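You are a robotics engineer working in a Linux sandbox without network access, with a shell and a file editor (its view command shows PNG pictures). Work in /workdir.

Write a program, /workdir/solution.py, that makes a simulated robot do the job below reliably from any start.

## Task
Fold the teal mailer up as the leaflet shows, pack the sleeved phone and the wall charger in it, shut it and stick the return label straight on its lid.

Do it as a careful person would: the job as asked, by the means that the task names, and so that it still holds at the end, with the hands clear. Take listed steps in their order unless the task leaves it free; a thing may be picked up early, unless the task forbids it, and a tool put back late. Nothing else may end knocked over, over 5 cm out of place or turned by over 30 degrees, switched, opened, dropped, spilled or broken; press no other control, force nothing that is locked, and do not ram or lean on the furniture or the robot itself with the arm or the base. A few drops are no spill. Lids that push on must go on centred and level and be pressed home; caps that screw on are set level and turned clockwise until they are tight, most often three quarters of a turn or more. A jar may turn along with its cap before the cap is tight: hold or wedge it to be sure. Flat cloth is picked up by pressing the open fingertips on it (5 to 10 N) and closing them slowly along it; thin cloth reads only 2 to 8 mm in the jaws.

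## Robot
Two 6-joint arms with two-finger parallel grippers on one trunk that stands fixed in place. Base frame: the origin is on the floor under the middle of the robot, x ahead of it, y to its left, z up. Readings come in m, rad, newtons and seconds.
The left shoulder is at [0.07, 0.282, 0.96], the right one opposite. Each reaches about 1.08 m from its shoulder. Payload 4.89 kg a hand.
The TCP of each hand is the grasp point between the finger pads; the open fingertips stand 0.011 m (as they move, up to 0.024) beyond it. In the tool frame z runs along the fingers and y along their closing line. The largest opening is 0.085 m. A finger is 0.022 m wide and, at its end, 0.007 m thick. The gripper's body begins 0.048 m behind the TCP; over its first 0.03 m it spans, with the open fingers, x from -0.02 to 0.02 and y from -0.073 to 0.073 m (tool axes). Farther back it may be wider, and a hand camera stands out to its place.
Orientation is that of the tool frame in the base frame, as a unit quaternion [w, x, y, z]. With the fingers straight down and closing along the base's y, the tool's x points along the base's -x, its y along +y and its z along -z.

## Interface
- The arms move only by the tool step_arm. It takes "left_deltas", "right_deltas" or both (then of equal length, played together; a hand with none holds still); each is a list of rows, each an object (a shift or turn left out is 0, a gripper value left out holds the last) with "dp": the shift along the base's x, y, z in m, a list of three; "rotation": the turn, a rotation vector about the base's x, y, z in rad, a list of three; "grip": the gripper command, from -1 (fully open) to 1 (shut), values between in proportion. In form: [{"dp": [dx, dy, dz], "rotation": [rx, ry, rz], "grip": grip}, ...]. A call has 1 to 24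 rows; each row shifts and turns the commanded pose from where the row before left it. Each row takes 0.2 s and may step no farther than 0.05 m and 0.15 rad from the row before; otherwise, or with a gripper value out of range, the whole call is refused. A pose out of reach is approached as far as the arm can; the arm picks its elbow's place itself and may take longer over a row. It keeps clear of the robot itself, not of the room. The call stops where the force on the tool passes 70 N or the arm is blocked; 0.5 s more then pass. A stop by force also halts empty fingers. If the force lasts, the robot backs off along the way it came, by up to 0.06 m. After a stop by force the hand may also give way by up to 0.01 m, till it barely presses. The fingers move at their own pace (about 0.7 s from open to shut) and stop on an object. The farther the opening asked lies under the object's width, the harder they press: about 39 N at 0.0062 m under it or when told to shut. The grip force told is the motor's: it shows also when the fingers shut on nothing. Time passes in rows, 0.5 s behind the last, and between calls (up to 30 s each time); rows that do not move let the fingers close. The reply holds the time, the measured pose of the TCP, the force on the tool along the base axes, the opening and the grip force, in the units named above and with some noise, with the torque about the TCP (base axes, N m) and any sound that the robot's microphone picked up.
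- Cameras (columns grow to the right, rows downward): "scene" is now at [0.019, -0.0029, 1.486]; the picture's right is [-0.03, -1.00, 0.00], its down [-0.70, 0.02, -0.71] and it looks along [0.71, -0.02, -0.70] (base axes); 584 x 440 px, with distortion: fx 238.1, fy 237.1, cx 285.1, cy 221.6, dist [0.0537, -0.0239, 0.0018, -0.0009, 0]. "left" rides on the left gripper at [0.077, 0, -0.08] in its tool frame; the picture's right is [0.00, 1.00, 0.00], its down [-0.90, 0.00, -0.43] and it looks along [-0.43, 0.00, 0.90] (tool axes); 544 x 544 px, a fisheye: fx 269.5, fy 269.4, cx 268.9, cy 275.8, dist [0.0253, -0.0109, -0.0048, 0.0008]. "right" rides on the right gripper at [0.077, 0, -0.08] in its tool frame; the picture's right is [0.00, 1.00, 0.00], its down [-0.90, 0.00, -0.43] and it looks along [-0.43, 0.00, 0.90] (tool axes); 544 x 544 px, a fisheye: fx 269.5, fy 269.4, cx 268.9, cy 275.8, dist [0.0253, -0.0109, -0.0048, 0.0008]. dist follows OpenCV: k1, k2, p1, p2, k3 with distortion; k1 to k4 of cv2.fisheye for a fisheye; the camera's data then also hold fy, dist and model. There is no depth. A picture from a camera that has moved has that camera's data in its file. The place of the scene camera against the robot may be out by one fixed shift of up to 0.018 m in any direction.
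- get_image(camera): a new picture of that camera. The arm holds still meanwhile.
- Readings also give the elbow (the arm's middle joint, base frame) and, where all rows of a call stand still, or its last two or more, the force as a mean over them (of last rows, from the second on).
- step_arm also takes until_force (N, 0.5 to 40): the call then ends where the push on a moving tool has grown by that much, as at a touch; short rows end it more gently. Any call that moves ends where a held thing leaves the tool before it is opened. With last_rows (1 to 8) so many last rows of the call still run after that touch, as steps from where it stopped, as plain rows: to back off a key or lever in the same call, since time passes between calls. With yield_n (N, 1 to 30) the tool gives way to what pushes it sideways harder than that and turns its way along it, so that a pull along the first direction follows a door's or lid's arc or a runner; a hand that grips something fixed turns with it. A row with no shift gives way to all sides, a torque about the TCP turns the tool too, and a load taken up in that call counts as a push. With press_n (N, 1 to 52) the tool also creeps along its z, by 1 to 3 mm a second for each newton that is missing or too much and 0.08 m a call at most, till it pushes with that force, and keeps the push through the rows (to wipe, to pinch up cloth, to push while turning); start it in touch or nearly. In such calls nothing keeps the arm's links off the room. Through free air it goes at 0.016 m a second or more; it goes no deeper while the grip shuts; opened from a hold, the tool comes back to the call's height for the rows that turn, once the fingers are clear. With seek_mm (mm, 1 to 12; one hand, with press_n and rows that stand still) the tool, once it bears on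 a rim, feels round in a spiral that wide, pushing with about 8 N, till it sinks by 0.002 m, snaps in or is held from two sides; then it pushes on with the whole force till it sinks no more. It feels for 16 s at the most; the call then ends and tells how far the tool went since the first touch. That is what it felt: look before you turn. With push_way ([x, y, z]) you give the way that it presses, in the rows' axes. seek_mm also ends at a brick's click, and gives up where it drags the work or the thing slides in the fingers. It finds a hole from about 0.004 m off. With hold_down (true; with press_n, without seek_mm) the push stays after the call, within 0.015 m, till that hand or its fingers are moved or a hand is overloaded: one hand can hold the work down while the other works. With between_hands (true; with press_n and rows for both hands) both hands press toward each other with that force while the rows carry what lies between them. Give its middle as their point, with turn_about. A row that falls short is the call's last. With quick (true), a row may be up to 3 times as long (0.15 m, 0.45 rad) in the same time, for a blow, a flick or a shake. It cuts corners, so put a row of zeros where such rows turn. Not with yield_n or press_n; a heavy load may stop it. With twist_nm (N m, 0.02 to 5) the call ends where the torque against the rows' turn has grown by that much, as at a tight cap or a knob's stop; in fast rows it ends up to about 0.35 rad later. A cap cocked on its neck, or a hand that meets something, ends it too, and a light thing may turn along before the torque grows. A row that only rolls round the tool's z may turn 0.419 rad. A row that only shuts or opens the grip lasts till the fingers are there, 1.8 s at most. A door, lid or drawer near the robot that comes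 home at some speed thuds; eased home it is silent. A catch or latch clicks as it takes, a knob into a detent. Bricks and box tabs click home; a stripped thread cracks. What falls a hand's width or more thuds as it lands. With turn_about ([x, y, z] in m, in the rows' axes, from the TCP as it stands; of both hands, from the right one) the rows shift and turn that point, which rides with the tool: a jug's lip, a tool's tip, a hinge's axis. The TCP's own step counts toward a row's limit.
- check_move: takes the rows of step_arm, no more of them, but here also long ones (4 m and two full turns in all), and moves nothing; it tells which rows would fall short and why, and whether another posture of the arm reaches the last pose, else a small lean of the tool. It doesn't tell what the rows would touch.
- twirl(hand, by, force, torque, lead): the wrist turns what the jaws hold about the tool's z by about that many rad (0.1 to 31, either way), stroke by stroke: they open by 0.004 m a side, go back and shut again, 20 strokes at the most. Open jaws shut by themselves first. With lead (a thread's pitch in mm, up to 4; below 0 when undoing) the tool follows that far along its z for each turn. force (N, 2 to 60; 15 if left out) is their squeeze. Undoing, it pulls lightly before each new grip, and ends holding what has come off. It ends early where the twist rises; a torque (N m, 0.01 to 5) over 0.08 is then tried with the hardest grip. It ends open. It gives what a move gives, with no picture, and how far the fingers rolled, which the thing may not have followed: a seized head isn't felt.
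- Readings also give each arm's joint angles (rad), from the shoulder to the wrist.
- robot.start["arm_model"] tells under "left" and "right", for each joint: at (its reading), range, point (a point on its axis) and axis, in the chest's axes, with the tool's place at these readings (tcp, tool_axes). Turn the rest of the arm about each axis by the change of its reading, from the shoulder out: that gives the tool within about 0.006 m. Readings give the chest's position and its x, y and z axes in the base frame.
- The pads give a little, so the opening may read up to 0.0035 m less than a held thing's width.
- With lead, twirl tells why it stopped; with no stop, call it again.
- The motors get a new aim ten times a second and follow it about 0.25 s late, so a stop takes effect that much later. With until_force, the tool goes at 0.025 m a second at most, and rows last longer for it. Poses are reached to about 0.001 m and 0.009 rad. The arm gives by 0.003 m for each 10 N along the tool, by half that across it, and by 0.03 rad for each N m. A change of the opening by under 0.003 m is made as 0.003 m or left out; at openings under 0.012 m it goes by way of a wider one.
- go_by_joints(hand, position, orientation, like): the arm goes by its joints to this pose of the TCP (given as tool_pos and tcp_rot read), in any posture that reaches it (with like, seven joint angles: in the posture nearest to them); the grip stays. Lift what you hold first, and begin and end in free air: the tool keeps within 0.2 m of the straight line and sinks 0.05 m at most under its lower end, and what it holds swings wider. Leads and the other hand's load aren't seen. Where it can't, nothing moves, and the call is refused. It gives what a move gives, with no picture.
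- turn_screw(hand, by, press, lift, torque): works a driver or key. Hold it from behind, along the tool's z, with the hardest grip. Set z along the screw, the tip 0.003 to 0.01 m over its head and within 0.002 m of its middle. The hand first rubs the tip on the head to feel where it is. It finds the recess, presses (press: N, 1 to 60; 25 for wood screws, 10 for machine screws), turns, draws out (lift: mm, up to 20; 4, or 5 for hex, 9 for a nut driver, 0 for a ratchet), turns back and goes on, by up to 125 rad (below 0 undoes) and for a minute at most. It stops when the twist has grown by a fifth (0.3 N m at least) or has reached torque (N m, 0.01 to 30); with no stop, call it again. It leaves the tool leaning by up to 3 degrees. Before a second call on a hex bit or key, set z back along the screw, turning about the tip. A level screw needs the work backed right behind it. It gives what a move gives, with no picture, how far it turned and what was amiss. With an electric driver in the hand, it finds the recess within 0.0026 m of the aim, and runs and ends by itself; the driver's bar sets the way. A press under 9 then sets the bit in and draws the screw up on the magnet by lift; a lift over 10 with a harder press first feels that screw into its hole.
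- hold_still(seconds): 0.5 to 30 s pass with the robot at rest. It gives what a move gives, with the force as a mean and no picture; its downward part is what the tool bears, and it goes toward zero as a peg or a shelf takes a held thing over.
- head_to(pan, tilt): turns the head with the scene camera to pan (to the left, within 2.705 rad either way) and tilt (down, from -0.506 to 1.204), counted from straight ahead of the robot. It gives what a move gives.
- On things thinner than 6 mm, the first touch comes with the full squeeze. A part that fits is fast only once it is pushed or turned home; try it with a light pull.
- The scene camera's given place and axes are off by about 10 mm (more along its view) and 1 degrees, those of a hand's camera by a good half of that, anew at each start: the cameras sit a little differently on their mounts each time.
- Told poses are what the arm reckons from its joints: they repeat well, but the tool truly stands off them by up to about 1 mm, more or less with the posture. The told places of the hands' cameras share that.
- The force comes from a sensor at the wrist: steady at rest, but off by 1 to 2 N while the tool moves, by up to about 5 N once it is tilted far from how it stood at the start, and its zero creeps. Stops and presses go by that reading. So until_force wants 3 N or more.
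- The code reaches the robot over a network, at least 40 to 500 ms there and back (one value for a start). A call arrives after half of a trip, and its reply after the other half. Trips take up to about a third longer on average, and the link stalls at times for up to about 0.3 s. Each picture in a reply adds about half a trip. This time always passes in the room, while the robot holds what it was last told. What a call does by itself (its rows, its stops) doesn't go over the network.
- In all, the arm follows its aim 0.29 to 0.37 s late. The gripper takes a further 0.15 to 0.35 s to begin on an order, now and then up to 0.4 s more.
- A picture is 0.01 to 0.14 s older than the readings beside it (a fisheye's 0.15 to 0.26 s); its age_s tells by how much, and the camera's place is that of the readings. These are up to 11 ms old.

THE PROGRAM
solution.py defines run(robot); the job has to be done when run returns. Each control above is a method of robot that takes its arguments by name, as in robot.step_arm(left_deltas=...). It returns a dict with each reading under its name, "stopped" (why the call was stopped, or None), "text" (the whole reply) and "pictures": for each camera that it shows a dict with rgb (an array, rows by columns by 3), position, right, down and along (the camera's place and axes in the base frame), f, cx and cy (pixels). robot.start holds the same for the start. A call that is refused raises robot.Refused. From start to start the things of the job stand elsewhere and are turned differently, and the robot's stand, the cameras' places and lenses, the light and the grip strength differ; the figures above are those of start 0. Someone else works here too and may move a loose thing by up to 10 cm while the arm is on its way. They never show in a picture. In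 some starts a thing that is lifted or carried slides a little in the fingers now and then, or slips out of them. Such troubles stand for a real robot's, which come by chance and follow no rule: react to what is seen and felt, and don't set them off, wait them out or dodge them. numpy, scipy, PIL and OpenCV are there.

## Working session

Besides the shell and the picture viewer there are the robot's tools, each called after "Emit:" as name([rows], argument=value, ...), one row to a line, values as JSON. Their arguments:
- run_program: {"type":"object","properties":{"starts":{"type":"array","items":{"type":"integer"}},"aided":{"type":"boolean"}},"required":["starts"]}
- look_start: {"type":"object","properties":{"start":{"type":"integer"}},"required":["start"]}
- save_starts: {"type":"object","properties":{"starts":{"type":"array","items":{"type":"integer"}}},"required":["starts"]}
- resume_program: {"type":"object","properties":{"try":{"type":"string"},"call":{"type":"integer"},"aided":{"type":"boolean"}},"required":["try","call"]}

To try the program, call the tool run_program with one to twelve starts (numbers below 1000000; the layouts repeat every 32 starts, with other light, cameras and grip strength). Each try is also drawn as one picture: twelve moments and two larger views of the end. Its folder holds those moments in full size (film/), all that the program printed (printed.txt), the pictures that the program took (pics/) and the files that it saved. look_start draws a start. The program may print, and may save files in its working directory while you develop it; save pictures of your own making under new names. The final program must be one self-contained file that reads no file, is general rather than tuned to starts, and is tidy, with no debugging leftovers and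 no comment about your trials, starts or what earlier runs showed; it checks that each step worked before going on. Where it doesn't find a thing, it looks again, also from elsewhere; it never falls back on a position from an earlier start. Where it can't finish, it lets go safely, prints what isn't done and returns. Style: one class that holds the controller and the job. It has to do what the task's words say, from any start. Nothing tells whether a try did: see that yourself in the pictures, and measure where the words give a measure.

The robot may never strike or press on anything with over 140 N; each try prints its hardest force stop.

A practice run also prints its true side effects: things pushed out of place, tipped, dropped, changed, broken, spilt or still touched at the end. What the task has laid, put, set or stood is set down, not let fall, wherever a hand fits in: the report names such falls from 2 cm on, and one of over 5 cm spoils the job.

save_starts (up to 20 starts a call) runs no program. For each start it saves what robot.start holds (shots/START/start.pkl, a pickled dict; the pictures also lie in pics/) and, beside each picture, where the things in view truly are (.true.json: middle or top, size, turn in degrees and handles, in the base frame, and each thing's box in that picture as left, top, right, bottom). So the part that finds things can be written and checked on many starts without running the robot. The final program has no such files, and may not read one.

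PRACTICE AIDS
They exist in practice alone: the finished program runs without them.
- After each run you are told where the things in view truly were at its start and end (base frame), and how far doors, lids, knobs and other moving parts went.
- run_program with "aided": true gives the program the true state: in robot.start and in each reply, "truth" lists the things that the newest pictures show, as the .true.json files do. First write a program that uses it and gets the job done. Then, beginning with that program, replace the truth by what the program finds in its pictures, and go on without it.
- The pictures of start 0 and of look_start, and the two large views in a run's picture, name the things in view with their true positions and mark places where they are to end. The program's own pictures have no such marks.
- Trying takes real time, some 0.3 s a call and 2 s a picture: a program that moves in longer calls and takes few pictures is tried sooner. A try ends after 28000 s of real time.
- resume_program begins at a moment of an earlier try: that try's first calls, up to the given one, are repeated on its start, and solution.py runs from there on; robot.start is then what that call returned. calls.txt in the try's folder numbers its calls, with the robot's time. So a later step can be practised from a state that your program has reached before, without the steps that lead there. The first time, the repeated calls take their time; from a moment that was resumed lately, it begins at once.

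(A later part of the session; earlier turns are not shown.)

```bash
cd /workdir; cat src/b_card.py; cat src/b_vision.py
```

```text
def rectangle(x0, x1, y0, y1):
    return np.array([(x0, y0), (x1, y0), (x1, y1), (x0, y1)], float)


def panels():
    """The panels of the flat blank, parents first: parent, a point and the axis of the crease, outline."""
    out = {'base': (None, None, None, rectangle(-88, 88, -52.5, 52.5)),
           'front': ('base', (0, -52.5), -X, rectangle(-84.7, 84.7, -110, -52.5)),
           'back': ('base', (0, 52.5), X, rectangle(-84.7, 84.7, 52.5, 111)),
           'lid': ('back', (0, 111), X, rectangle(-77, 77, 111, 212)),
           'flap': ('lid', (0, 212), X, np.array([(-71.8, 212), (71.8, 212), (71.8, 243), (66.5, 255), (53, 262.7),
                                                  (-53, 262.7), (-66.5, 255), (-71.8, 243)]))}
    ear = np.array([(84.7, 55.5), (129, 55.5), (132.6, 59), (132.6, 91.5), (108, 106.5), (84.7, 107.7)])
    wing = np.array([(77, 113), (92, 117), (106, 128), (117, 142), (125, 157), (125, 187.3), (77, 204.5)])
    inner = np.array([(153, -49.4), (208.5, -46.4), (208.5, 46.4), (153, 49.4)])
    for hand, s in SIDE.items():
        for name, parent, outline in (('front ear', 'front', ear * [1, -1]), ('back ear', 'back', ear),
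                                      ('outer', 'base', rectangle(88, 146.5, -53.4, 53.4)),
                                      ('top', hand + ' outer', rectangle(146.5, 153, -49.5, 49.5)),
                                      ('inner', hand + ' top', inner), ('wing', 'lid', wing)):
            out[f'{hand} {name}'] = (parent, (s * outline[0, 0], 0), -s * Y, outline * [s, 1.0])
    return out


PANELS = panels()

# A thing on the table: the middle of its top, the heading of its length, and length, width and height.
Thing = namedtuple('Thing', 'top yaw size')


def flat(yaw):
    return turn(Z, yaw)[:2, :2]


def footprint(thing):
    """Points all round the outline of a thing."""
    corners = rectangle(-0.5, 0.5, -0.5, 0.5) * thing.size[:2] @ flat(thing.yaw).T + thing.top[:2]
    return np.vstack([np.linspace(a, b, 6, endpoint=False) for a, b in zip(corners, np.roll(corners, 1, 0))])


def distance_to(outline, points):
    """How far each point lies outside a convex outline; below 0 inside."""
    a, edge = outline, np.roll(outline, -1, 0) - outline
    off = points[:, None] - a
    along = np.clip((off * edge).sum(-1) / (edge * edge).sum(-1), 0, 1)
    distance = np.linalg.norm(off - along[..., None] * edge, axis=-1).min(1)
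    side = edge[:, 0] * off[..., 1] - edge[:, 1] * off[..., 0]
    return np.where((side > 0).all(1) | (side < 0).all(1), -distance, distance)


def clearance(pose, points):
    """The room between the flat blank at (x, y, yaw) and the nearest of these points."""
    points = (points - pose[:2]) @ flat(pose[2])
    return min(distance_to(panel[3], points).min() for panel in PANELS.values())


def distance_to_thing(thing, points):
    """How far the nearest of these points lies from a thing that stands on the table."""
    beside = np.abs((points[:, :2] - thing.top[:2]) @ flat(thing.yaw)) - thing.size[:2] / 2
    out = np.column_stack([beside, points[:, 2] - thing.top[2]])
    return (np.linalg.norm(np.maximum(out, 0), axis=1) + np.minimum(out.max(1), 0)).min()


def hand_points(way):
    """Points on the outside of a hand and its camera."""
    half = way.gap / 2
    outline = [(0, half + 7, 11), (17, half + 14, 12), (34, half + 23, 13), (51, half + 31, 14),
               (70, 48 + half / 2, 14), (88, 61 + half / 4, 14), (40, half, 20), (65, half / 2 + 10, 20)]
    points = [(a * x, b * y, -up) for up, y, x in outline for a in (-1, 0, 1) for b in (-1, 1)]
    points += [(40 * cos(a), 40 * sin(a), -up) for a in range(0, 360, 45) for up in (88, 120, 160)]
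    points += [(x, y, -up) for x in (65, 95) for y in (-19, 19) for up in (88, 125)]
    return way.tip + np.array(points) @ way.rot.T


# ---------------------------------------------------------------------- pictures
# A colour gives a signal whose steepest fall is its edge, and how surely each pixel is of that colour.

def teal(r, g, b):
    return g - r, np.clip((g - r - 4) / (0.12 * (g + r) + 4) - 0.5, 0, 1) * (b < 1.35 * g + 12)


def pink(r, g, b):
    signal = (r + b) / 2 - g
    return signal, np.clip(signal / (0.07 * r + 3) - 1.0, 0, 1) * np.clip((r - b) / 10, 0, 1) * (b > 0.9 * g) * (g > 0.4 * r)


def white(r, g, b):
    tint = (np.maximum(r, g) - np.minimum(r, b)) / (r + 20)
    return b - 0.5 * r, np.clip((0.28 - tint) / 0.2, 0, 1) * np.clip((b - 80) / 50, 0, 1)


def wood(r, g, b):
    return r - b, np.clip((r - b) / (0.08 * r + 5) - 1.0, 0, 1) * np.clip((r - 90) / 40, 0, 1)


class View:
    """A picture and the camera that took it."""

    def __init__(self, camera, picture, mount):
        self.camera, self.picture, self.layers = camera, picture, {}
        self.rgb = cv2.GaussianBlur(np.asarray(picture['rgb'], np.float32), (0, 0), 0.7)
        self.seat(mount)
        rows, columns = np.indices(self.rgb.shape[:2])
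        self.open = ((self.rgb.max(-1) > 70) | (teal(*cv2.split(self.rgb))[1] > 0.3)).astype(np.float32)
        self.open *= np.hypot(columns - picture['cx'], rows - picture['cy']) < 272
        self.open[:3] = self.open[-3:] = self.open[:, :3] = self.open[:, -3:] = 0

    def seat(self, mount):
        """Corrects the told place of the camera by a small turn and shift in its own axes."""
        told = np.column_stack([self.picture[axis] for axis in ('right', 'down', 'along')])
        self.axes = told @ cv2.Rodrigues(np.radians(mount[:3]))[0]
        self.position = 1000.0 * np.asarray(self.picture['position']) + told @ mount[3:]

    def pixels(self, points):
        x, y, z = np.moveaxis((points - self.position) @ self.axes, -1, 0)
        k, off = self.picture['dist'], np.hypot(x, y) + 1e-9
        if self.picture['model'] == 'fisheye':
            angle = np.minimum(np.arctan2(off, z), 1.5)
            square = angle * angle
            scale = angle * (1 + square * (k[0] + square * (k[1] + square * (k[2] + square * k[3])))) / off
            u, v = x * scale, y * scale
        else:
            x, y = np.array([x, y]) / np.maximum(z, off / 1.7)
            square = x * x + y * y
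            scale = 1 + square * (k[0] + square * (k[1] + square * k[4]))
            u = x * scale + 2 * k[2] * x * y + k[3] * (square + 2 * x * x)
            v = y * scale + 2 * k[3] * x * y + k[2] * (square + 2 * y * y)
        return np.stack([self.picture['f'] * u + self.picture['cx'], self.picture['fy'] * v + self.picture['cy']], -1)

    def layer(self, colour):
        if colour not in self.layers:
            self.layers[colour] = [np.float32(part) for part in colour(*cv2.split(self.rgb))]
        return self.layers[colour]

    def share(self, colour, points):
        """How surely each point shows this colour, and whether it shows at all."""
        at = np.clip(self.pixels(points) + 0.5, 0, np.array(self.open.shape[::-1]) - 1).astype(int)
        return self.layer(colour)[1][at[..., 1], at[..., 0]], self.open[at[..., 1], at[..., 0]]

    def mask(self, outlines):
        mask = np.zeros(self.open.shape, np.uint8)
        for outline in outlines:
            cv2.fillPoly(mask, [np.int32(outline * 16)], 1, shift=4)
        return mask


def sample(image, pixels):
    pixels = np.float32(pixels)
    return cv2.remap(image, pixels[..., 0], pixels[..., 1], cv2.INTER_LINEAR).reshape(pixels.shape[:-1])


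def dotted(corners, step):
    """Points all round an outline."""
    out = []
    for a, b in zip(corners, np.roll(corners, -1, 0)):
        count = int(np.ceil(np.linalg.norm(b - a) / step))
        out.append(a + (np.arange(count)[:, None] + 0.5) / count * (b - a))
    return np.vstack(out)


def edges(view, outlines, colour, reach):
    """Searches across the silhouette of some outlines for the edge of a colour.

    Gives the points of the silhouette that are in sight, their normals and how far out the edge lies, in pixels.
    """
    points, normals = np.vstack(outlines), []
    for outline in outlines:
        along = np.roll(outline, -1, 0) - np.roll(outline, 1, 0)
        across = along[:, ::-1] * [1, -1] * np.sign(cv2.contourArea(np.float32(outline), True))
        normals.append(across / (np.linalg.norm(across, axis=1, keepdims=True) + 1e-9))
    normals, steps = np.vstack(normals), np.arange(-reach - 3, reach + 4.0)
    lines = points[:, None] + steps[:, None] * normals[:, None]
    covered = sample(np.float32(view.mask(outlines)), points[:, None] + [[[2.5], [4], [6]]] * normals[:, None])
    signal, share = (sample(layer, lines) for layer in view.layer(colour))
    fall = signal[:, :-2] - signal[:, 2:]
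    score = fall[:, 2:-2] * (share[:, :-6] - share[:, 6:] > 0.25) * (1 - 0.5 * (steps[3:-3] / (reach + 1)) ** 2)
    score *= (fall[:, 2:-2] >= fall[:, 1:-3]) & (fall[:, 2:-2] > fall[:, 3:-1])
    best = score.argmax(1)
    before, peak, after = (np.take_along_axis(fall, best[:, None] + n, 1)[:, 0] for n in (1, 2, 3))
    offsets = steps[best + 3] + 0.5 * (after - before) / np.maximum(2 * peak - before - after, 1e-6)
    offsets[score.max(1) < 6] = np.nan
    seen = np.flatnonzero((covered.max(1) < 0.01) & (sample(view.open, lines)[:, reach + 1] > 0.5))
    return seen, normals[seen], offsets[seen]


def fit(model, start, spread, colour, reaches):
    """Moves a model till its silhouettes lie on the edges of a colour.

    The model gives pairs of a view and the outlines in it; `spread` is how unsure each starting value is.
    Gives the values and the part of the silhouettes that was found.
    """
    start, spread = np.asarray(start, float), np.asarray(spread, float)
    change = np.zeros(len(start))
    for reach in reaches:
        drawn = model(start + change * spread)
        found = [edges(view, outlines, colour, reach) for view, outlines in drawn]

        def across(drawing):
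            return np.concatenate([(np.vstack(outlines)[seen] * normals).sum(1)
                                   for (_, outlines), (seen, normals, _) in zip(drawing, found)])

        offsets, here = np.concatenate([part[2] for part in found]), across(drawn)
        good = np.isfinite(offsets)
        slopes = np.column_stack([across(model(start + (change + nudge) * spread)) - here
                                  for nudge in 0.01 * np.eye(len(start))])[good] / 0.01
        step, errors = np.zeros(len(start)), offsets[good]
        for width in np.geomspace(reach, max(0.8, reach / 4), 6):
            weighted = slopes.T / (1 + ((errors - slopes @ step) / width) ** 2) ** 2 / 4
            step = np.linalg.solve(weighted @ slopes + np.eye(len(start)), weighted @ errors - change)
        change += step
    return start + change * spread, (np.abs(errors - slopes @ step) < 1.5).sum() / max(len(offsets), 20)


def scan(views, colour, inside, outside, poses):
    """How well a colour fills the points `inside` and shuns those `outside`, at each of some poses (x, y, yaw)."""
    points, scores = np.vstack([inside, outside]), []
    for part in np.array_split(poses, 1 + len(poses) * len(points) // 200000):
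        c, s = cos(part[:, 2:]), sin(part[:, 2:])
        placed = np.stack(np.broadcast_arrays(part[:, :1] + c * points[:, 0] - s * points[:, 1],
                                              part[:, 1:2] + s * points[:, 0] + c * points[:, 1], points[:, 2]), -1)
        shares = [view.share(colour, placed)[0] for view in views]
        scores.append(np.mean([share[:, :len(inside)].mean(1) - share[:, len(inside):].sum(1) / max(1, len(outside))
                               for share in shares], axis=0))
    return np.concatenate(scores)


def grid(*axes):
    return np.stack(np.meshgrid(*axes, indexing='ij'), -1).reshape(-1, len(axes)).astype(float)


def lifted(points, height):
    return np.column_stack([points, np.full(len(points), height)])


OUTLINES = {name: lifted(dotted(panel[3], 9.0), CARD / 2) for name, panel in PANELS.items()}
CREASES = list(PANELS)[1:]


def folded(angles):
    """The axes and the origin of each panel in the mailer's frame, with the creases folded by these angles."""
    out = {'base': (np.eye(3), np.zeros(3))}
    for name in CREASES:
        parent, pivot, axis, _ = PANELS[name]
        rot, pivot = cv2.Rodrigues(axis * np.radians(angles.get(name, 0.0)))[0], np.array([*pivot, CARD / 2])
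        out[name] = out[parent][0] @ rot, out[parent][0] @ (pivot - rot @ pivot) + out[parent][1]
    return out


def draw_mailer(views, pose, angles):
    """The outlines of the faces that the panels turn toward each camera."""
    axes, origin, drawing = turn(Z, pose[2]), np.array([*pose[:2], TABLE]), []
    panels = [(OUTLINES[name] @ (axes @ rot).T + axes @ shift + origin, axes @ rot[:, 2])
              for name, (rot, shift) in folded(angles).items()]
    ends = np.cumsum([len(points) for points, _ in panels])[:-1]
    for view in views:
        faces = [points + CARD / 2 * np.clip((view.position - points[0]) @ normal / 20, -1, 1) * normal
                 for points, normal in panels]
        drawing.append((view, np.split(view.pixels(np.vstack(faces)), ends)))
    return drawing


def likeliest_angle(views, pose, angles, crease):
    """The angle of one crease at which the mailer best covers what is teal in the pictures."""
    votes = [view.open * (2 * view.layer(teal)[1] - 1) for view in views]
    tried = angles[crease] + np.arange(-108.0, 49.0, 6.0)
    scores = [sum(cv2.sumElems(vote * view.mask(outlines))[0]
                  for vote, (view, outlines) in zip(votes, draw_mailer(views, pose, {**angles, crease: angle})))
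              for angle in tried]
    likeliest_angle.scores = np.array(scores) - max(scores)
    return tried[np.argmax(scores - 8.0 * np.abs(tried - angles[crease]))]


def fit_mailer(views, pose, angles, loose=()):
    """The mailer's pose and the angles of its creases, of which the `loose` ones are little known."""
    def model(values):
        return draw_mailer(views, values[:3], dict(zip(CREASES, values[3:])))

    spread = [4, 4, 2] + [7 if name in loose else 2 for name in CREASES]
    values, found = fit(model, [*pose, *(angles.get(name, 0.0) for name in CREASES)], spread, teal, (12, 8, 5, 3, 2))
    return values[:3], dict(zip(CREASES, values[3:])), found


# What the cameras go by: a colour, the length, width and height of the part that has it, and whether its sides do.
Look = namedtuple('Look', 'colour size solid')
LOOKS = {'phone': [Look(pink, (104.0, 59.0, 17.0), True)],
         'label': [Look(white, (60.0, 85.0, 52.5), False)],
         'charger': [Look(white, (45.0, 35.0, 22.0), False), Look(white, (45.0, 21.0, 36.0), False)]}


def fit_thing(views, look, pose, floor=TABLE, reaches=(10, 7, 4, 2)):
    """The pose of a thing near a guess, and how well it fits the pictures."""
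    half = np.array(look.size[:2]) / 2
    round_off = 2.5
    corners = [(x, y) for a, b in rectangle(-1, 1, -1, 1) * half
               for x, y in [(a, b - np.sign(b) * round_off), (a - np.sign(a) * round_off, b)][::1 if a * b > 0 else -1]]
    outline = dotted(np.array(corners), 4.0)
    levels = (look.size[2] - 1.5, 2.0) if look.solid else (look.size[2] - 0.5,)

    def model(values):
        rim = outline @ flat(values[2]).T + values[:2]
        return [(view, [view.pixels(lifted(rim, floor + level)) for level in levels]) for view in views]

    return fit(model, pose, [10, 10, 15], look.colour, reaches)


def search_thing(views, look, area, avoid=(), floor=TABLE):
    """The likeliest pose of a thing within an area (x0, x1, y0, y1) and off some others, and how well it fits."""
    size, step = np.array(look.size[:2]), min(look.size[:2]) / 4
    box = rectangle(-0.5, 0.5, -0.5, 0.5)
    inside = lifted(dotted(box * (size - 12), size.sum() / 7), floor + look.size[2])
    outside = lifted(dotted(box * (size + 20), size.sum() / 5), floor + look.size[2])
    spots = grid(np.arange(*area[:2], step), np.arange(*area[2:], step), [0])
    for other in avoid:
        spots = spots[distance_to(footprint(other)[::6], spots[:, :2]) > 8]
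    middle = lifted(box * min(size) * 0.6, floor + look.size[2]) if look.colour is white else inside
    spots = spots[np.argsort(-scan(views, look.colour, middle, outside, spots))[:300]]
    poses = (spots[:, None] + grid([0], [0], np.arange(0, 180, 15))).reshape(-1, 3)
    scores, results = scan(views, look.colour, inside, outside, poses), []
    for _ in range(4):
        guess = poses[scores.argmax()]
        pose, found = fit_thing(views, look, guess, floor)
        results.append((pose, found * np.clip(2 * scan(views, look.colour, inside, outside, pose[None])[0], 0, 1)))
        scores[(np.linalg.norm(poses[:, :2] - guess[:2], axis=1) < 25) & (abs(sin(poses[:, 2] - guess[2])) < 0.6)] = -1
    return max(results, key=lambda result: result[1])
```

```bash
cd /workdir; cat src/c_motion.py src/c_views.py src/d_align.py
```

```text
class MailerJob:
    """The controller and the job."""

    def __init__(self, robot):
        self.robot = robot
        self.now = robot.start
        self.aim = {hand: self.measured(hand) for hand in HANDS}
        self.origin, self.axes = np.zeros(3), np.eye(3)
        self.carrying = None

    # ------------------------------------------------------------------ readings

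    def measured(self, hand):
        w, x, y, z = self.now[hand + '_tcp_rot']
        rot = Rotation.from_quat([x, y, z, w]).as_matrix()
        gap = float(np.clip(self.gap(hand), 0.0, 85.0))
        return Way(1000.0 * np.asarray(self.now[hand + '_tool_pos']) + overhang(gap) * rot[:, 2], rot, gap)

    def gap(self, hand):
        return 1000.0 * self.now[hand + '_opening']

    def force(self, hand):
        return np.asarray(self.now[hand + '_contact_force'], float)

    # ------------------------------------------------------------------ the mailer's frame

    def world(self, point):
        return self.origin + self.axes @ np.asarray(point, float)

    def local(self, point):
        return (np.asarray(point, float) - self.origin) @ self.axes

    def at(self, point, rot=None, gap=None, speed=None):
        """A waypoint given in the mailer's frame."""
        return Way(self.world(point), None if rot is None else self.axes @ rot, gap, speed)

    # ------------------------------------------------------------------ motion

    def sample(self, hand, path, speed):
        """The aim after each row along a path of waypoints."""
        last, out = self.aim[hand], []
        for way in path:
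            goal = Way(*(old if new is None else new for old, new in zip(last[:3], way[:3])))
            ends = [w.tip - overhang(w.gap) * w.rot[:, 2] for w in (last, goal)]
            swing = Rotation.from_matrix(goal.rot @ last.rot.T).as_rotvec()
            a, b = posture(hand, ends[0], last.rot)[0], posture(hand, ends[1], goal.rot)[0]
            by_joints = np.abs(b - a).max() > 40.0
            rows = int(np.ceil(np.linalg.norm(goal.tip - last.tip) / (0.2 * (way.speed or speed)) - 1e-6))
            rows = max(rows, int(np.ceil(np.linalg.norm(swing) / 0.145)), int(goal.gap != last.gap))
            while rows:
                part = [last]
                for t in np.arange(1, rows + 1) / rows:
                    rot = orientation(a + t * (b - a)) if by_joints else \
                        Rotation.from_rotvec(t * swing).as_matrix() @ last.rot
                    gap = goal.gap if min(goal.gap, last.gap) < 15.0 else last.gap + t * (goal.gap - last.gap)
                    part.append(Way(last.tip + t * (goal.tip - last.tip), rot, gap))
                steps = [self.row(p, q) for p, q in zip(part, part[1:])]
                if all(np.linalg.norm(s['dp']) < 0.0495 and np.linalg.norm(s['rotation']) < 0.149 for s in steps):
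                    out += part[1:]
                    break
                rows += 1
            out += [goal] * int(round(way.wait / 0.2))
            last = goal
        return out

    @staticmethod
    def row(old, new):
        shift = new.tip - overhang(new.gap) * new.rot[:, 2] - old.tip + overhang(old.gap) * old.rot[:, 2]
        row = dict(dp=(shift / 1000.0).tolist(),
                   rotation=Rotation.from_matrix(new.rot @ old.rot.T).as_rotvec().tolist())
        if new.gap != old.gap:
            row['grip'] = float(np.clip(1.0 - new.gap / 42.5, -1.0, 1.0))
        return row

    def move(self, paths, speed=240.0, touch=None):
        """Takes the hands along their paths together; tells why it stopped early, if it did."""
        aims = {hand: self.sample(hand, paths.get(hand, ()), speed) for hand in HANDS}
        while any(aims.values()):
            count = min(24, max(map(len, aims.values())))
            call = dict(until_force=touch) if touch else {}
            for hand, rows in aims.items():
                if rows:
                    part = [self.aim[hand]] + (rows + rows[-1:] * count)[:count]
                    call[hand + '_deltas'] = [self.row(p, q) for p, q in zip(part, part[1:])]
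                    self.aim[hand] = part[-1]
            self.now = self.robot.step_arm(**call)
            stopped, wanted = self.now['stopped'], dict(self.aim)
            if not stopped and 'out of reach' not in self.now['text']:
                aims = {hand: rows[count:] for hand, rows in aims.items()}
                continue
            for hand in HANDS:
                if stopped or aims[hand]:
                    self.take_measured(hand)
            if self.carrying or 'left the tool' not in str(stopped):
                return stopped or 'out of reach'
            # Card that gives way under the fingers is told as a lost load: go on from that row.
            row = re.search(r'row (\d+)', self.now['text'])
            for hand, rows in aims.items():
                rows = rows[int(row[1]) - 1 if row else count:] or [wanted[hand]]
                aims[hand] = self.sample(hand, rows[:1], 100.0) + rows[1:]
        for hand in paths:
            if np.linalg.norm(self.force(hand)) < 3.0 and np.linalg.norm(self.lag(hand)) > 3.5:
                self.say('resync %s %s' % (hand, self.lag(hand)))
                self.take_measured(hand)
        return None

    def lag(self, hand):
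        """How far the TCP stands short of its aim."""
        tip, rot, gap = self.aim[hand][:3]
        return tip - overhang(gap) * rot[:, 2] - 1000.0 * np.asarray(self.now[hand + '_tool_pos'])

    def take_measured(self, hand):
        """After a stop the robot aims at where it stands; the opening asked is sent anew."""
        tip, rot, gap = self.measured(hand)[:3]
        keep = self.aim[hand].gap
        keep = keep if abs(keep - gap) < 8.0 else gap
        self.aim[hand] = Way(tip + (overhang(keep) - overhang(gap)) * rot[:, 2], rot, keep)

    def go(self, hand, path, speed=240.0, touch=None):
        return self.move({hand: path}, speed, touch)

    def grip(self, hand, gap):
        """Opens or shuts the fingers with the hand at rest, and waits for them."""
        tip, rot, old = self.aim[hand][:3]
        self.now = self.robot.step_arm(**{hand + '_deltas': [dict(grip=float(np.clip(1.0 - gap / 42.5, -1.0, 1.0)))]})
        self.aim[hand] = Way(tip + (overhang(gap) - overhang(old)) * rot[:, 2], rot, gap)
        return self.gap(hand)

    def rest(self, seconds):
        self.now = self.robot.hold_still(seconds=seconds)

    # ------------------------------------------------------------------ looking

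    def blank_view(self, hand, number):
        """One of three views of the flat blank that differ enough to tell how the camera is mounted."""
        s, middle = SIDE[hand], self.world([0, 50, 0])
        target = [min(middle[0], 830.0), max(middle[1], -190.0) if hand == 'left' else middle[1], TABLE]
        along, camera, distance = (([0.45, s * 0.55, -1], -X, 430), ([0.3, s * 0.65, -1], [-0.2, -s, 0], 400),
                                   ([0.85, s * 0.4, -1], [-0.2, s, 0], 390))[number]
        return viewing(target, along, camera, distance)

    def things_view(self, number=0):
        target = [min(self.table_front + 220, 880.0), self.table_right + 570, TABLE]
        return viewing(target, ([0.4, -0.15, -1], [0.7, -0.5, -1])[number], ([-1, 0, 0], [-0.3, 1, 0])[number], 390)

    # ------------------------------------------------------------------ laying the blank ready

    def pose(self):
        return np.array([*self.origin[:2], np.degrees(np.arctan2(self.axes[1, 0], self.axes[0, 0]))])

    def obstacles(self):
        return np.vstack([footprint(thing) for thing in self.things.values()])

    def work_pose(self):
        """Square to the table, the front wall over its edge, as near the middle as the things allow."""
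        points = self.obstacles()
        for y in np.arange(-120.0, self.table_right + 165, -5):
            if clearance(np.array([self.table_front + 16, y, -90]), points) > 35:
                break
        return np.array([self.table_front + 16, y, -90])

    def drag_route(self, goal):
        """Poses from here to the goal, swerving to the right as far as the things require."""
        start, points, best = self.pose(), self.obstacles(), None
        change = np.array([*(goal - start)[:2], wrap(goal[2] - start[2])])
        t = np.linspace(0, 1, 25)[:, None]
        pivot = np.array([0.0, 50.0])
        ends = [pose[:2] + flat(pose[2]) @ pivot for pose in (start, goal)]
        for swerve in range(0, 160, 15):
            yaws = start[2] + change[2] * np.clip((t[:, 0] - 0.12 * (swerve > 0)) / (1 - 0.2 * (swerve > 0)), 0, 1)
            pivots = ends[0] + t * (ends[1] - ends[0]) - [0, swerve] * np.minimum(1, np.minimum(5 * t, 5 - 5 * t))
            route = np.array([[*(p - flat(yaw) @ pivot), yaw] for p, yaw in zip(pivots, yaws)])
            room = [clearance(pose, points) for pose in route]
            score = min(0.0, *(np.array(room) - np.minimum(20, room[0] + 60 * t[:, 0] - 1)))
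            if pivots[:, 1].min() < self.table_right + 90 and best:
                break
            if best is None or score > best[0] + 0.5:
                best = score, route
        return best[1]

    def drag_spots(self, route):
        """Two spots of the blank that stay over the table and in reach, one for each hand."""
        grid = np.array([(x, y) for x in range(-140, 141, 20) for y in range(-90, 200, 20)], float)
        for corner in rectangle(-14, 14, -14, 14):
            grid = grid[np.min([distance_to(panel[3], grid + corner) for panel in PANELS.values()], axis=0) < 0.1]
        tracks = np.array([grid @ flat(pose[2]).T + pose[:2] for pose in route])
        usable = ((tracks[..., 0] > self.table_front + 22) & (tracks[..., 1] > self.table_right + 22)).all(0)
        reach = {hand: np.linalg.norm(tracks - [60, -420 * s], axis=-1).max(0) for hand, s in SIDE.items()}
        apart = (tracks[:, :, None, 1] - tracks[:, None, :, 1]).min(0)
        score = np.minimum(apart, 190) - np.maximum(reach['left'] - 900, 0)[:, None] - np.maximum(reach['right'] - 900, 0)
        score = score - 0.1 * np.linalg.norm((grid[:, None] + grid) / 2 - [0, 40], axis=-1)
        score[~usable], score[:, ~usable] = -1e3, -1e3
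        left, right = np.unravel_index(score.argmax(), score.shape)
        return {'left': grid[left], 'right': grid[right]}, score.max()

    def drag(self, route):
        """Both hands press on the blank and slide it along as much of the route as one hold allows."""
        for count in range(len(route), 3, -2):
            spots, score = self.drag_spots(route[:count])
            if score > 120:
                break
        route = route[:count]
        down, slide, up = {}, {}, {}
        for hand, s in SIDE.items():
            rot = tool([0.25, s * 0.36, -1], [-1, 0, 0])
            track = [np.array([*(flat(pose[2]) @ spots[hand] + pose[:2]), TABLE + CARD]) for pose in route]
            rise = 11 * abs(rot[2, 0]) + 7.3 * abs(rot[2, 1])
            down[hand] = [Way(track[0] + 100 * Z, rot, SHUT), Way(track[0] + (rise + 8) * Z),
                          Way(track[0] + (rise - 7) * Z, speed=50)]
            every = max(1, int(12 * len(route) / max(1, np.abs(np.diff(route, axis=0)).sum(0) @ [1, 1, 2])))
            slide[hand] = [Way(point + (rise - 7) * Z, speed=1e4) for point in track[:0:-every][::-1]]
            beyond = track[-1] + 3.0 * unit(track[-1] - track[-2] + 1e-6 * X)       # the arm gives by this much
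            slide[hand].append(Way(beyond + (rise - 7) * Z))
            up[hand] = [Way(beyond + (rise + 8) * Z, speed=60), Way(beyond + 110 * Z)]
        self.move({hand: path[:1] for hand, path in down.items()})
        self.move({hand: path[1:] for hand, path in down.items()})
        self.say('pressed %s %s' % (spots, route[-1]))
        self.move(slide)
        self.say('slid')
        self.move(up)

    def lay_ready(self):
        goal = self.work_pose()
        for _ in range(8):
            error = self.pose() - goal
            print('goal', goal, 'pose', self.pose())
            if abs(error[0]) < 4 and abs(error[1]) < 12 and abs(wrap(error[2])) < 2:
                return
            self.drag(self.drag_route(goal))
            self.find_blank()
        raise Failed('the blank could not be laid at the edge of the table')
```

```bash
cd /workdir; cat src/e_fold.py
```

```text
    # ------------------------------------------------------------------ folding

    def touching(self, point, normal, rot, **rest):
        """The waypoint at which the shut fingertips touch a face at `point`, from the side `normal`."""
        normal = np.asarray(normal, float)
        stand_off = 11.0 * abs(rot[:, 0] @ normal) + 7.3 * abs(rot[:, 1] @ normal)
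        return self.at(np.asarray(point, float) + stand_off * normal, rot, **rest)

    def behind(self, hinge, outward, angle, reach, rot, **rest):
        """The fingertips on the outer face of a panel that is folded up by `angle` about a level crease."""
        outward = np.asarray(outward, float)
        normal = sin(angle) * outward - cos(angle) * Z
        point = np.asarray(hinge, float) + reach * (cos(angle) * outward + sin(angle) * Z) + CARD / 2 * normal
        return self.touching(point, normal, rot, **rest)

    def press_path(self, spot, along, camera, sink=12.0):
        """The path on which a hand comes down to hold the card against the table."""
        rot = tool(along, camera)
        tip = self.touching([*spot, CARD], Z, rot).tip
        rot = self.axes @ rot
        return [Way(tip + 90 * Z - 40 * rot[:, 2], rot, SHUT), Way(tip + 10 * Z), Way(tip - sink * Z, speed=50)]

    def hold_base(self, hand):
        s = SIDE[hand]
        return self.press_path([s * 20, 5], [-s * 0.3, 0.26, -1], [s, -1, 0], 14)

    def lift_off(self, hand):
        tip, rot = self.aim[hand][:2]
        return [Way(tip + 18 * Z, speed=80), Way(tip + 100 * Z - 40 * rot[:, 2])]

    def aside(self, hand):
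        """Where a hand waits, looking at the mailer."""
        s = SIDE[hand]
        return self.at(*viewing([0, 25, 75], [-s * 0.77, 0.27, -0.58], [s, -0.7, 0], 310)[:3])

    def change_hands(self, holder):
        """This hand takes over holding the base down, and the other goes aside."""
        other = OTHER[holder]
        self.move({other: self.lift_off(other) + [self.aside(other)], holder: [self.aside(holder)]})
        self.find_box()
        self.go(holder, self.hold_base(holder))

    def step_back(self, hand, folded=None):
        """The hand that has folded something goes aside, and the mailer is looked at."""
        self.go(hand, [self.aside(hand)])
        self.find_box(folded)

    def fold_walls(self):
        self.fold_back_wall()
        self.step_back('right')
        self.fold_front_wall()
        self.step_back('left')
        self.fold_ears('left')
        self.change_hands('left')
        self.fold_ears('right')
        self.step_back('right')
        self.raise_side_wall('right')
        self.step_back('right')
        self.stand_walls_up()
        self.step_back('right')
        self.lock_side_wall('right')
        self.change_hands('right')
        self.raise_side_wall('left')
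        self.step_back('left')
        self.lock_side_wall('left')
        self.step_back('left')

    def fold_rest(self):
        self.fold_wing('left')
        self.change_hands('left')
        self.fold_flap()
        self.step_back('right')
        self.fold_wing('right')
        self.go('right', [self.aside('right')])
        self.draw_in('left')
        self.find_box()

    def edge(self, x):
        """Where the table's front edge runs under the mailer, at this x."""
        return (self.table_front - self.origin[0] - x * self.axes[0, 0]) / self.axes[0, 1]

    def fold_back_wall(self):
        """The left hand tips the blank over the table's edge, so that the right one gets under the lid."""
        steep, low = (tool([0, cos(pitch), -sin(pitch)], -Y) for pitch in (55, 32))
        edge = self.edge(0)

        def tipping(angle):
            return self.touching([-20, edge - 75 * cos(angle), CARD - 75 * sin(angle)], Z, steep)

        def under_lid(angle, x=104.0, roll=-90.0, reach=112.0):
            t = min(angle, 90) / 90
            rot = tool([-cos(20 + 12 * t), 0.25 * (1 - t), -sin(20 + 12 * t)], [0, sin(roll * t), cos(roll * t)])
            return self.behind([x, 52.5, 1.5], Y, angle, reach, rot)

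        self.move({'left': [tipping(-40)._replace(gap=SHUT), tipping(-8)],
                   'right': [self.at([190, 150, 130], None, SHUT)._replace(rot=under_lid(16).rot), under_lid(16, 165)]})
        self.go('left', [tipping(19)], 50)
        self.say('tipped')
        self.go('right', [under_lid(16)], 150)
        self.say('under')
        hold = self.touching([25, edge + 19, CARD], Z, low)
        self.go('left', [tipping(-12)._replace(speed=60), Way(hold.tip + 30 * Z, hold.rot), Way(hold.tip - 16 * Z, speed=50)])
        self.say('held')
        self.go('right', [under_lid(a) for a in [*span(16, 136, 12), *span(136, 55, 27)]], 130)
        self.say('raised')

        def on_wall(angle, x=-20.0, reach=48.0):
            rot = tool([-cos(62), 0, -sin(62)], [-0.5, 0.85, 0.2])
            return self.behind([x, 52.5, 1.5], Y, angle, reach - max(angle - 135, 0) / 6, rot)

        onto = [under_lid(a, 92, 70, 175 - 0.65 * a) for a in span(30, 124, 19)]
        onto += [on_wall(124, 75, 94), on_wall(126, 20, 80), on_wall(126)]
        self.move({'left': [Way(hold.tip + 25 * Z, speed=80), self.at([-90, -40, 70])]
                   + self.press_path([-182, 20], [0.33, 0.1, -1], -Y, 16),
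                   'right': [under_lid(45, 165), under_lid(45, 165, 70, 143)]})
        self.say('held')
        self.go('right', onto, 130)
        self.say('on wall')
        self.go('right', [on_wall(a) for a in span(126, 166, 10)] + [self.at([-20, 16, 5]), Way(wait=2.0)], 50)
        self.say('over')
        self.go('right', [on_wall(a) for a in span(166, 126, 20)] + onto[:0:-1] + [under_lid(68, 170, 70, 130)], 150)
        self.say('back wall')

    def fold_front_wall(self):
        def under_wall(angle):
            pitch = np.interp(angle, [0, 60, 130, 170], [48, 41, 41, 56])
            x, reach = np.interp(angle, [60, 130], [-35, -20]), 46 - max(angle - 135, 0) / 6
            return self.behind([x, -52.5, 1.5], -Y, angle, reach, tool([0.15 * min(angle, 60) / 60, cos(pitch), -sin(pitch)], -Y))

        steep = tool([0, cos(55), -sin(55)], -Y)
        press = self.press_path([22, 24], [-0.45, 0.17, -1], [0.2, -1, 0], 15)
        self.go('right', [self.at([190, 60, 130]), self.at([150, -30, 90])._replace(rot=press[0].rot), self.at([22, -20, 40])]
                + press[1:])
        self.go('left', self.lift_off('left') + [self.at([-35, -126, 50], steep, SHUT), self.at([-35, -126, -26])])
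        self.say('held')
        self.go('left', [self.at([-35, -97, -26])] + [under_wall(a) for a in span(0, 166, 12)]
                + [self.at([-20, -13, 6]), Way(wait=2.0)], 70)
        self.say('over')
        self.go('left', [under_wall(a) for a in span(166, 80, 25)] + [self.at([-60, -110, 70])], 150)
        self.say('front wall')

    def fold_ears(self, hand, ends=(1, -1)):
        """One finger sweeps the back ear and then the front ear round, past square."""
        s = SIDE[hand]
        finger = tool([-s * cos(35), 0, -sin(35)], -Y)
        path = [self.at([s * 200, -60, 110], finger, SHUT)]
        for end in ends:
            def behind_ear(angle, height=18.0):
                reach, behind = 34.0, 1.5 + 11 * abs(cos(angle)) + 4 * abs(sin(angle))
                return self.at([s * (84.7 + reach * cos(angle) + behind * sin(angle)),
                                end * (53.5 - reach * sin(angle) + behind * cos(angle)), height])
            path += [self.at([s * 160, end * 112, 40]), self.at([s * 104, end * 112, 18])]
            path += [behind_ear(a)._replace(speed=70) for a in span(-42, 164, 21)] + [Way(wait=2.0)]
            self.go(hand, path)
            self.say('over')
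            path = [behind_ear(a)._replace(speed=120) for a in span(164, 80, 30)] + [self.at([s * 150, end * 20, 50])]
        self.go(hand, path)
        self.say('ears')

    def raise_side_wall(self, hand):
        """A finger gets under the overhanging end of a side wall, raises it and bends it over the ears."""
        s = SIDE[hand]

        def finger(pitch, swing):
            return tool([-s * cos(pitch) * cos(swing), cos(pitch) * sin(swing), -sin(pitch)], [-s * 0.3, -1, 0.6 * cos(pitch)])

        y = min(self.edge(s * 195) - 20, -32)

        def under_wall(angle):
            rot = finger(np.interp(angle, [0, 90], [30, 42]), np.interp(angle, [0, 90], [35, 20]))
            return self.behind([s * 88, np.interp(angle, [12, 40], [y, -8]), 1.5], s * X, angle, 102, rot)

        def over_ears(angle):
            rot = finger(np.interp(angle, [90, 225], [42, 68]), 20)
            return self.behind([s * 86, -8, 60], s * X, angle, 42, rot)

        start = under_wall(0)
        self.go(hand, [self.at([s * 235, y - 12, 70], None, SHUT)._replace(rot=start.rot), self.at([s * 235, y - 12, -24])])
        self.say('ready')
        self.go(hand, [self.at([s * 192, y, -24])] + [under_wall(a) for a in span(0, 90, 10)], 90)
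        self.say('up')
        self.go(hand, [over_ears(a) for a in span(90, 204, 15)] + [Way(wait=2.5)], 70)
        self.say('over')
        self.go(hand, [over_ears(a) for a in span(204, 150, 27)] + [self.at([s * 110, -8, 135]), self.at([s * 190, -20, 130])], 150)
        self.say('raised')

    def stand_walls_up(self):
        """The right hand sets the front and back wall upright: leaning, their ears stand too high."""
        side, front = tool([-cos(32), 0, -sin(32)], -Y), tool([-0.5, 0.42, -0.75], -Y)
        self.go('right', [self.at([200, 110, 130], side, SHUT), self.behind([175, 52.5, 1.5], Y, 62, 125, side)]
                + [self.behind([106, 52.5, 1.5], Y, a, 125, side) for a in (62, 76, 92)], 150)
        self.say('back up')
        self.go('right', [self.behind([106, 52.5, 1.5], Y, 80, 125, side), self.at([200, 85, 130]), self.at([190, -110, 110]),
                          self.behind([30, -52.5, 1.5], -Y, 55, 50, front)]
                + [self.behind([30, -52.5, 1.5], -Y, a, 50, front, speed=60) for a in (75, 93)])
        self.say('front up')
        self.go('right', [self.at([40, -100, 60]), self.at([190, -90, 120])])
        self.say('upright')

    def lock_side_wall(self, hand):
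        """One finger holds the outer wall up from outside; the other turns the inner wall down to it."""
        s = SIDE[hand]

        def jaws(outside, inside):
            across = np.subtract(outside, inside)
            gap = np.linalg.norm(across)
            along = np.array([s * across[1], 0, -across[0]]) / gap
            x, z = np.add(outside, inside) / 2
            return self.at([s * x, -3, z], tool(along * cos(15) + Y * sin(15), -Y), gap)

        def rolling(angle):
            # Pushed near its foot, and slightly upward, the inner wall rides over the floor to the slots.
            reach = np.interp(angle, [190, 240, 270], [37, 51, 40])
            inside = np.array([82 + reach * cos(angle) - 1.5 * sin(angle), 61 + reach * sin(angle) + 1.5 * cos(angle)])
            return jaws([90.0, min(43, inside[1])], inside)

        def nearing(x, z):
            return jaws([x + 35, z - 52], [x, z])

        self.go(hand, [nearing(175, 100), nearing(145, 87), nearing(85, 90)._replace(speed=90), rolling(128)._replace(speed=70)])
        self.say('raised')
        self.go(hand, [rolling(a) for a in span(128, 240, 10)], 45)
        self.say('half')
        self.go(hand, [rolling(a) for a in span(240, 264, 6)] + [rolling(270)._replace(gap=8, wait=0.6)], 25)
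        self.say('shut')
        self.go(hand, [self.at([s * 85, -3, 6])], 25)
        self.say('clicked')
        self.grip(hand, 18)
        self.go(hand, [self.at([s * 85, -15, 75], speed=100), Way(gap=SHUT, wait=0.6), self.at([s * 83, -3, 69]),
                       self.at([s * 83, -3, 50], speed=30), Way(wait=0.2)])
        self.say('pressed')
        self.go(hand, [self.at([s * 85, -10, 100])])
        self.say('locked')

    def on_lid(self, lid, x, length):
        """The point of the lid's middle plane this far from its hinge, with the lid `lid` above level."""
        return np.array([x, 53.5 - length * cos(lid), 60.0 + length * sin(lid)])

    def fold_flap(self):
        """The right hand takes the flap loosely by its end, and folds it while it bends the lid back."""
        def fork(lid, flap, reach=27.0, gap=6.0):
            outward = np.array([0, -cos(lid - flap), sin(lid - flap)])
            return self.at(self.on_lid(lid, 38, 101) + reach * outward, tool(-outward, X), gap)

        lid = self.lid_angle()
        flap = max(0.0, lid - 90)
        start = fork(lid, flap, gap=70)
        self.go('right', [Way(start.tip + 70 * Z, start.rot, 70), start._replace(speed=120)])
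        self.grip('right', 6)
        self.say('forked')
        self.go('right', [fork(lid + t * (158 - lid), flap + t * (118 - flap)) for t in span(0, 1, 0.1)] + [Way(wait=0.6)], 120)
        self.say('flap over')
        self.go('right', [fork(158 - t * 32, 118 - t * 58) for t in span(0, 1, 0.25)]
                + [fork(126, 60, gap=24)._replace(wait=0.4), fork(126, 60, 80, 24)], 120)
        self.say('flap')

    def fold_wing(self, hand):
        """One finger sweeps a wing round till it lies on the lid, and bends the lid back with it."""
        s, rest = SIDE[hand], self.lid_angle()

        def behind_wing(angle, lid):
            swing, reach = np.interp(angle, [0, 70, 170], [-13, 0, 80]), np.interp(angle, [0, 60, 180], [42, 40, 36])
            lean = np.interp(angle, [20, 130], [min(lid, 97), min(lid, 112)])
            up, ahead = np.array([0, -cos(lean), sin(lean)]), np.array([0, -sin(lean), -cos(lean)])
            rot = tool(-s * cos(swing) * X - sin(swing) * ahead - 0.7 * up, -up)
            ahead = np.array([0, -sin(lid), -cos(lid)])
            point = self.on_lid(lid, s * 77, 54) + reach * (s * cos(angle) * X + sin(angle) * ahead)
            point = point + CARD / 2 * (s * sin(angle) * X - cos(angle) * ahead)
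            return self.at(point + 11 * rot[:, 0] - 6.5 * (cos(swing) * ahead - s * sin(swing) * X), rot, SHUT)

        first = behind_wing(-28, rest)
        self.go(hand, [Way(first.tip + self.axes @ [s * 75, -50, 70], first.rot, SHUT), Way(first.tip + self.axes @ [s * 45, 5, 15]), first])
        self.say('behind')
        self.go(hand, [behind_wing(a, rest) for a in span(-28, 175, 15)]
                + [behind_wing(175, lid) for lid in span(rest, 168, 15)] + [Way(wait=0.6)], 70)
        self.say('wing over')
        self.go(hand, [behind_wing(175, 140)] + [behind_wing(a, 125) for a in span(175, 75, 25)]
                + [Way(behind_wing(75, 125).tip + self.axes @ [s * 50, -25, 30])], 130)
        self.say('wing')

    def draw_in(self, holder):
        """The holding hand slides the mailer wholly onto the table, and into the reach of the left hand."""
        x, points = self.table_front + 68, self.obstacles()
        y = np.clip(420 - np.sqrt(880.0 ** 2 - (x - 60) ** 2), self.origin[1], self.origin[1] + 90)
        while y > self.origin[1] and distance_to(rectangle(x - 55, x + 110, y - 90, y + 90), points).min() < 50:
            y -= 5
        tip = self.measured(holder).tip - 7 * Z
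        self.go(holder, [Way(tip), Way(tip + [x, y, TABLE] - self.origin)], 60)
        self.say('drawn in')
        self.go(holder, self.lift_off(holder) + [self.aside(holder)])

    def hold_rim(self):
        """The left hand presses on the outer edge of the left wall, clear of the lid."""
        rot = tool([0.3, 0, -1], -X)
        tip = np.array([-94.0, 5, 60.0])
        return [self.at(tip + [-25, 0, 60], rot, SHUT), self.at(tip + 10 * Z), self.at(tip - 13 * Z, speed=50)]

    def shut_lid(self):
        """The right hand draws the lid down; then one finger holds it while the other steers the flap in."""
        def on_back(lid, length):
            rot = tool([-np.interp(lid, [50, 110], [0.25, 0.6]), 0, -1], X)
            normal = np.array([0, sin(lid), cos(lid)])
            return self.touching(self.on_lid(lid, 0, length) + CARD / 2 * normal, normal, rot, gap=SHUT)

        def jaws(rear, front):
            across = rear - front
            return self.at((rear + front) / 2, tool([0, across[2], -across[1]], X), np.linalg.norm(across))

        def lid_spot(lid):
            return self.on_lid(lid, 0, 76) + CARD / 2 * np.array([0, sin(lid), cos(lid)])

        def astride(lid, flap):
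            way = lid - flap
            return jaws(lid_spot(lid), self.on_lid(lid, 0, 101) + 35 * np.array([0, -cos(way), sin(way)])
                        + CARD / 2 * np.array([0, sin(way), cos(way)]))

        def pressing(lid):
            return jaws(lid_spot(lid), lid_spot(lid) + [0, -54, -12])

        lid = self.lid_angle()
        start = on_back(lid, 94)
        self.move({'left': self.hold_rim(), 'right': [Way(start.tip + self.axes @ [110, -20, 80], start.rot, SHUT),
                                                      Way(start.tip + self.axes @ [45, 28, 35]), Way(start.tip + self.axes @ [0, 24, 0])]})
        self.say('behind')
        self.go('right', [on_back(a, np.interp(a, [60, 110], [78, 94])) for a in span(lid + 5, 22, 10)] + [Way(wait=1.5)], 90)
        self.say('lid down')
        self.go('right', [on_back(a, 78) for a in span(22, 75, 20)] + [self.at([0, 35, 185])], 150)
        self.say('lid free')
        self.step_back('right')
        above = astride(50, 57)
        self.go('right', [Way(above.tip + 50 * Z + 25 * self.axes[:, 1], self.axes @ tool(-Z, X), above.gap),
                          Way(above.tip + 25 * Z + 20 * self.axes[:, 1]), astride(44, 66)._replace(speed=70)])
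        self.say('astride')
        self.go('right', [astride(a, f) for a, f in ((42, 80), (40, 95), (37, 108), (33, 120))], 40)
        self.say('steered')
        self.go('right', [astride(a, f) for a, f in ((27, 120), (22, 118))], 40)
        self.say('entered')
        self.go('right', [jaws(lid_spot(21), lid_spot(21) + [0, -38, -18]), pressing(20)] + [pressing(a) for a in span(20, -6, 4)] + [Way(wait=2.0)], 40)
        self.say('shut')
        self.go('right', [Way(self.aim['right'].tip + 25 * Z, speed=50), Way(self.aim['right'].tip + 80 * Z)])
        self.say('let go')
```

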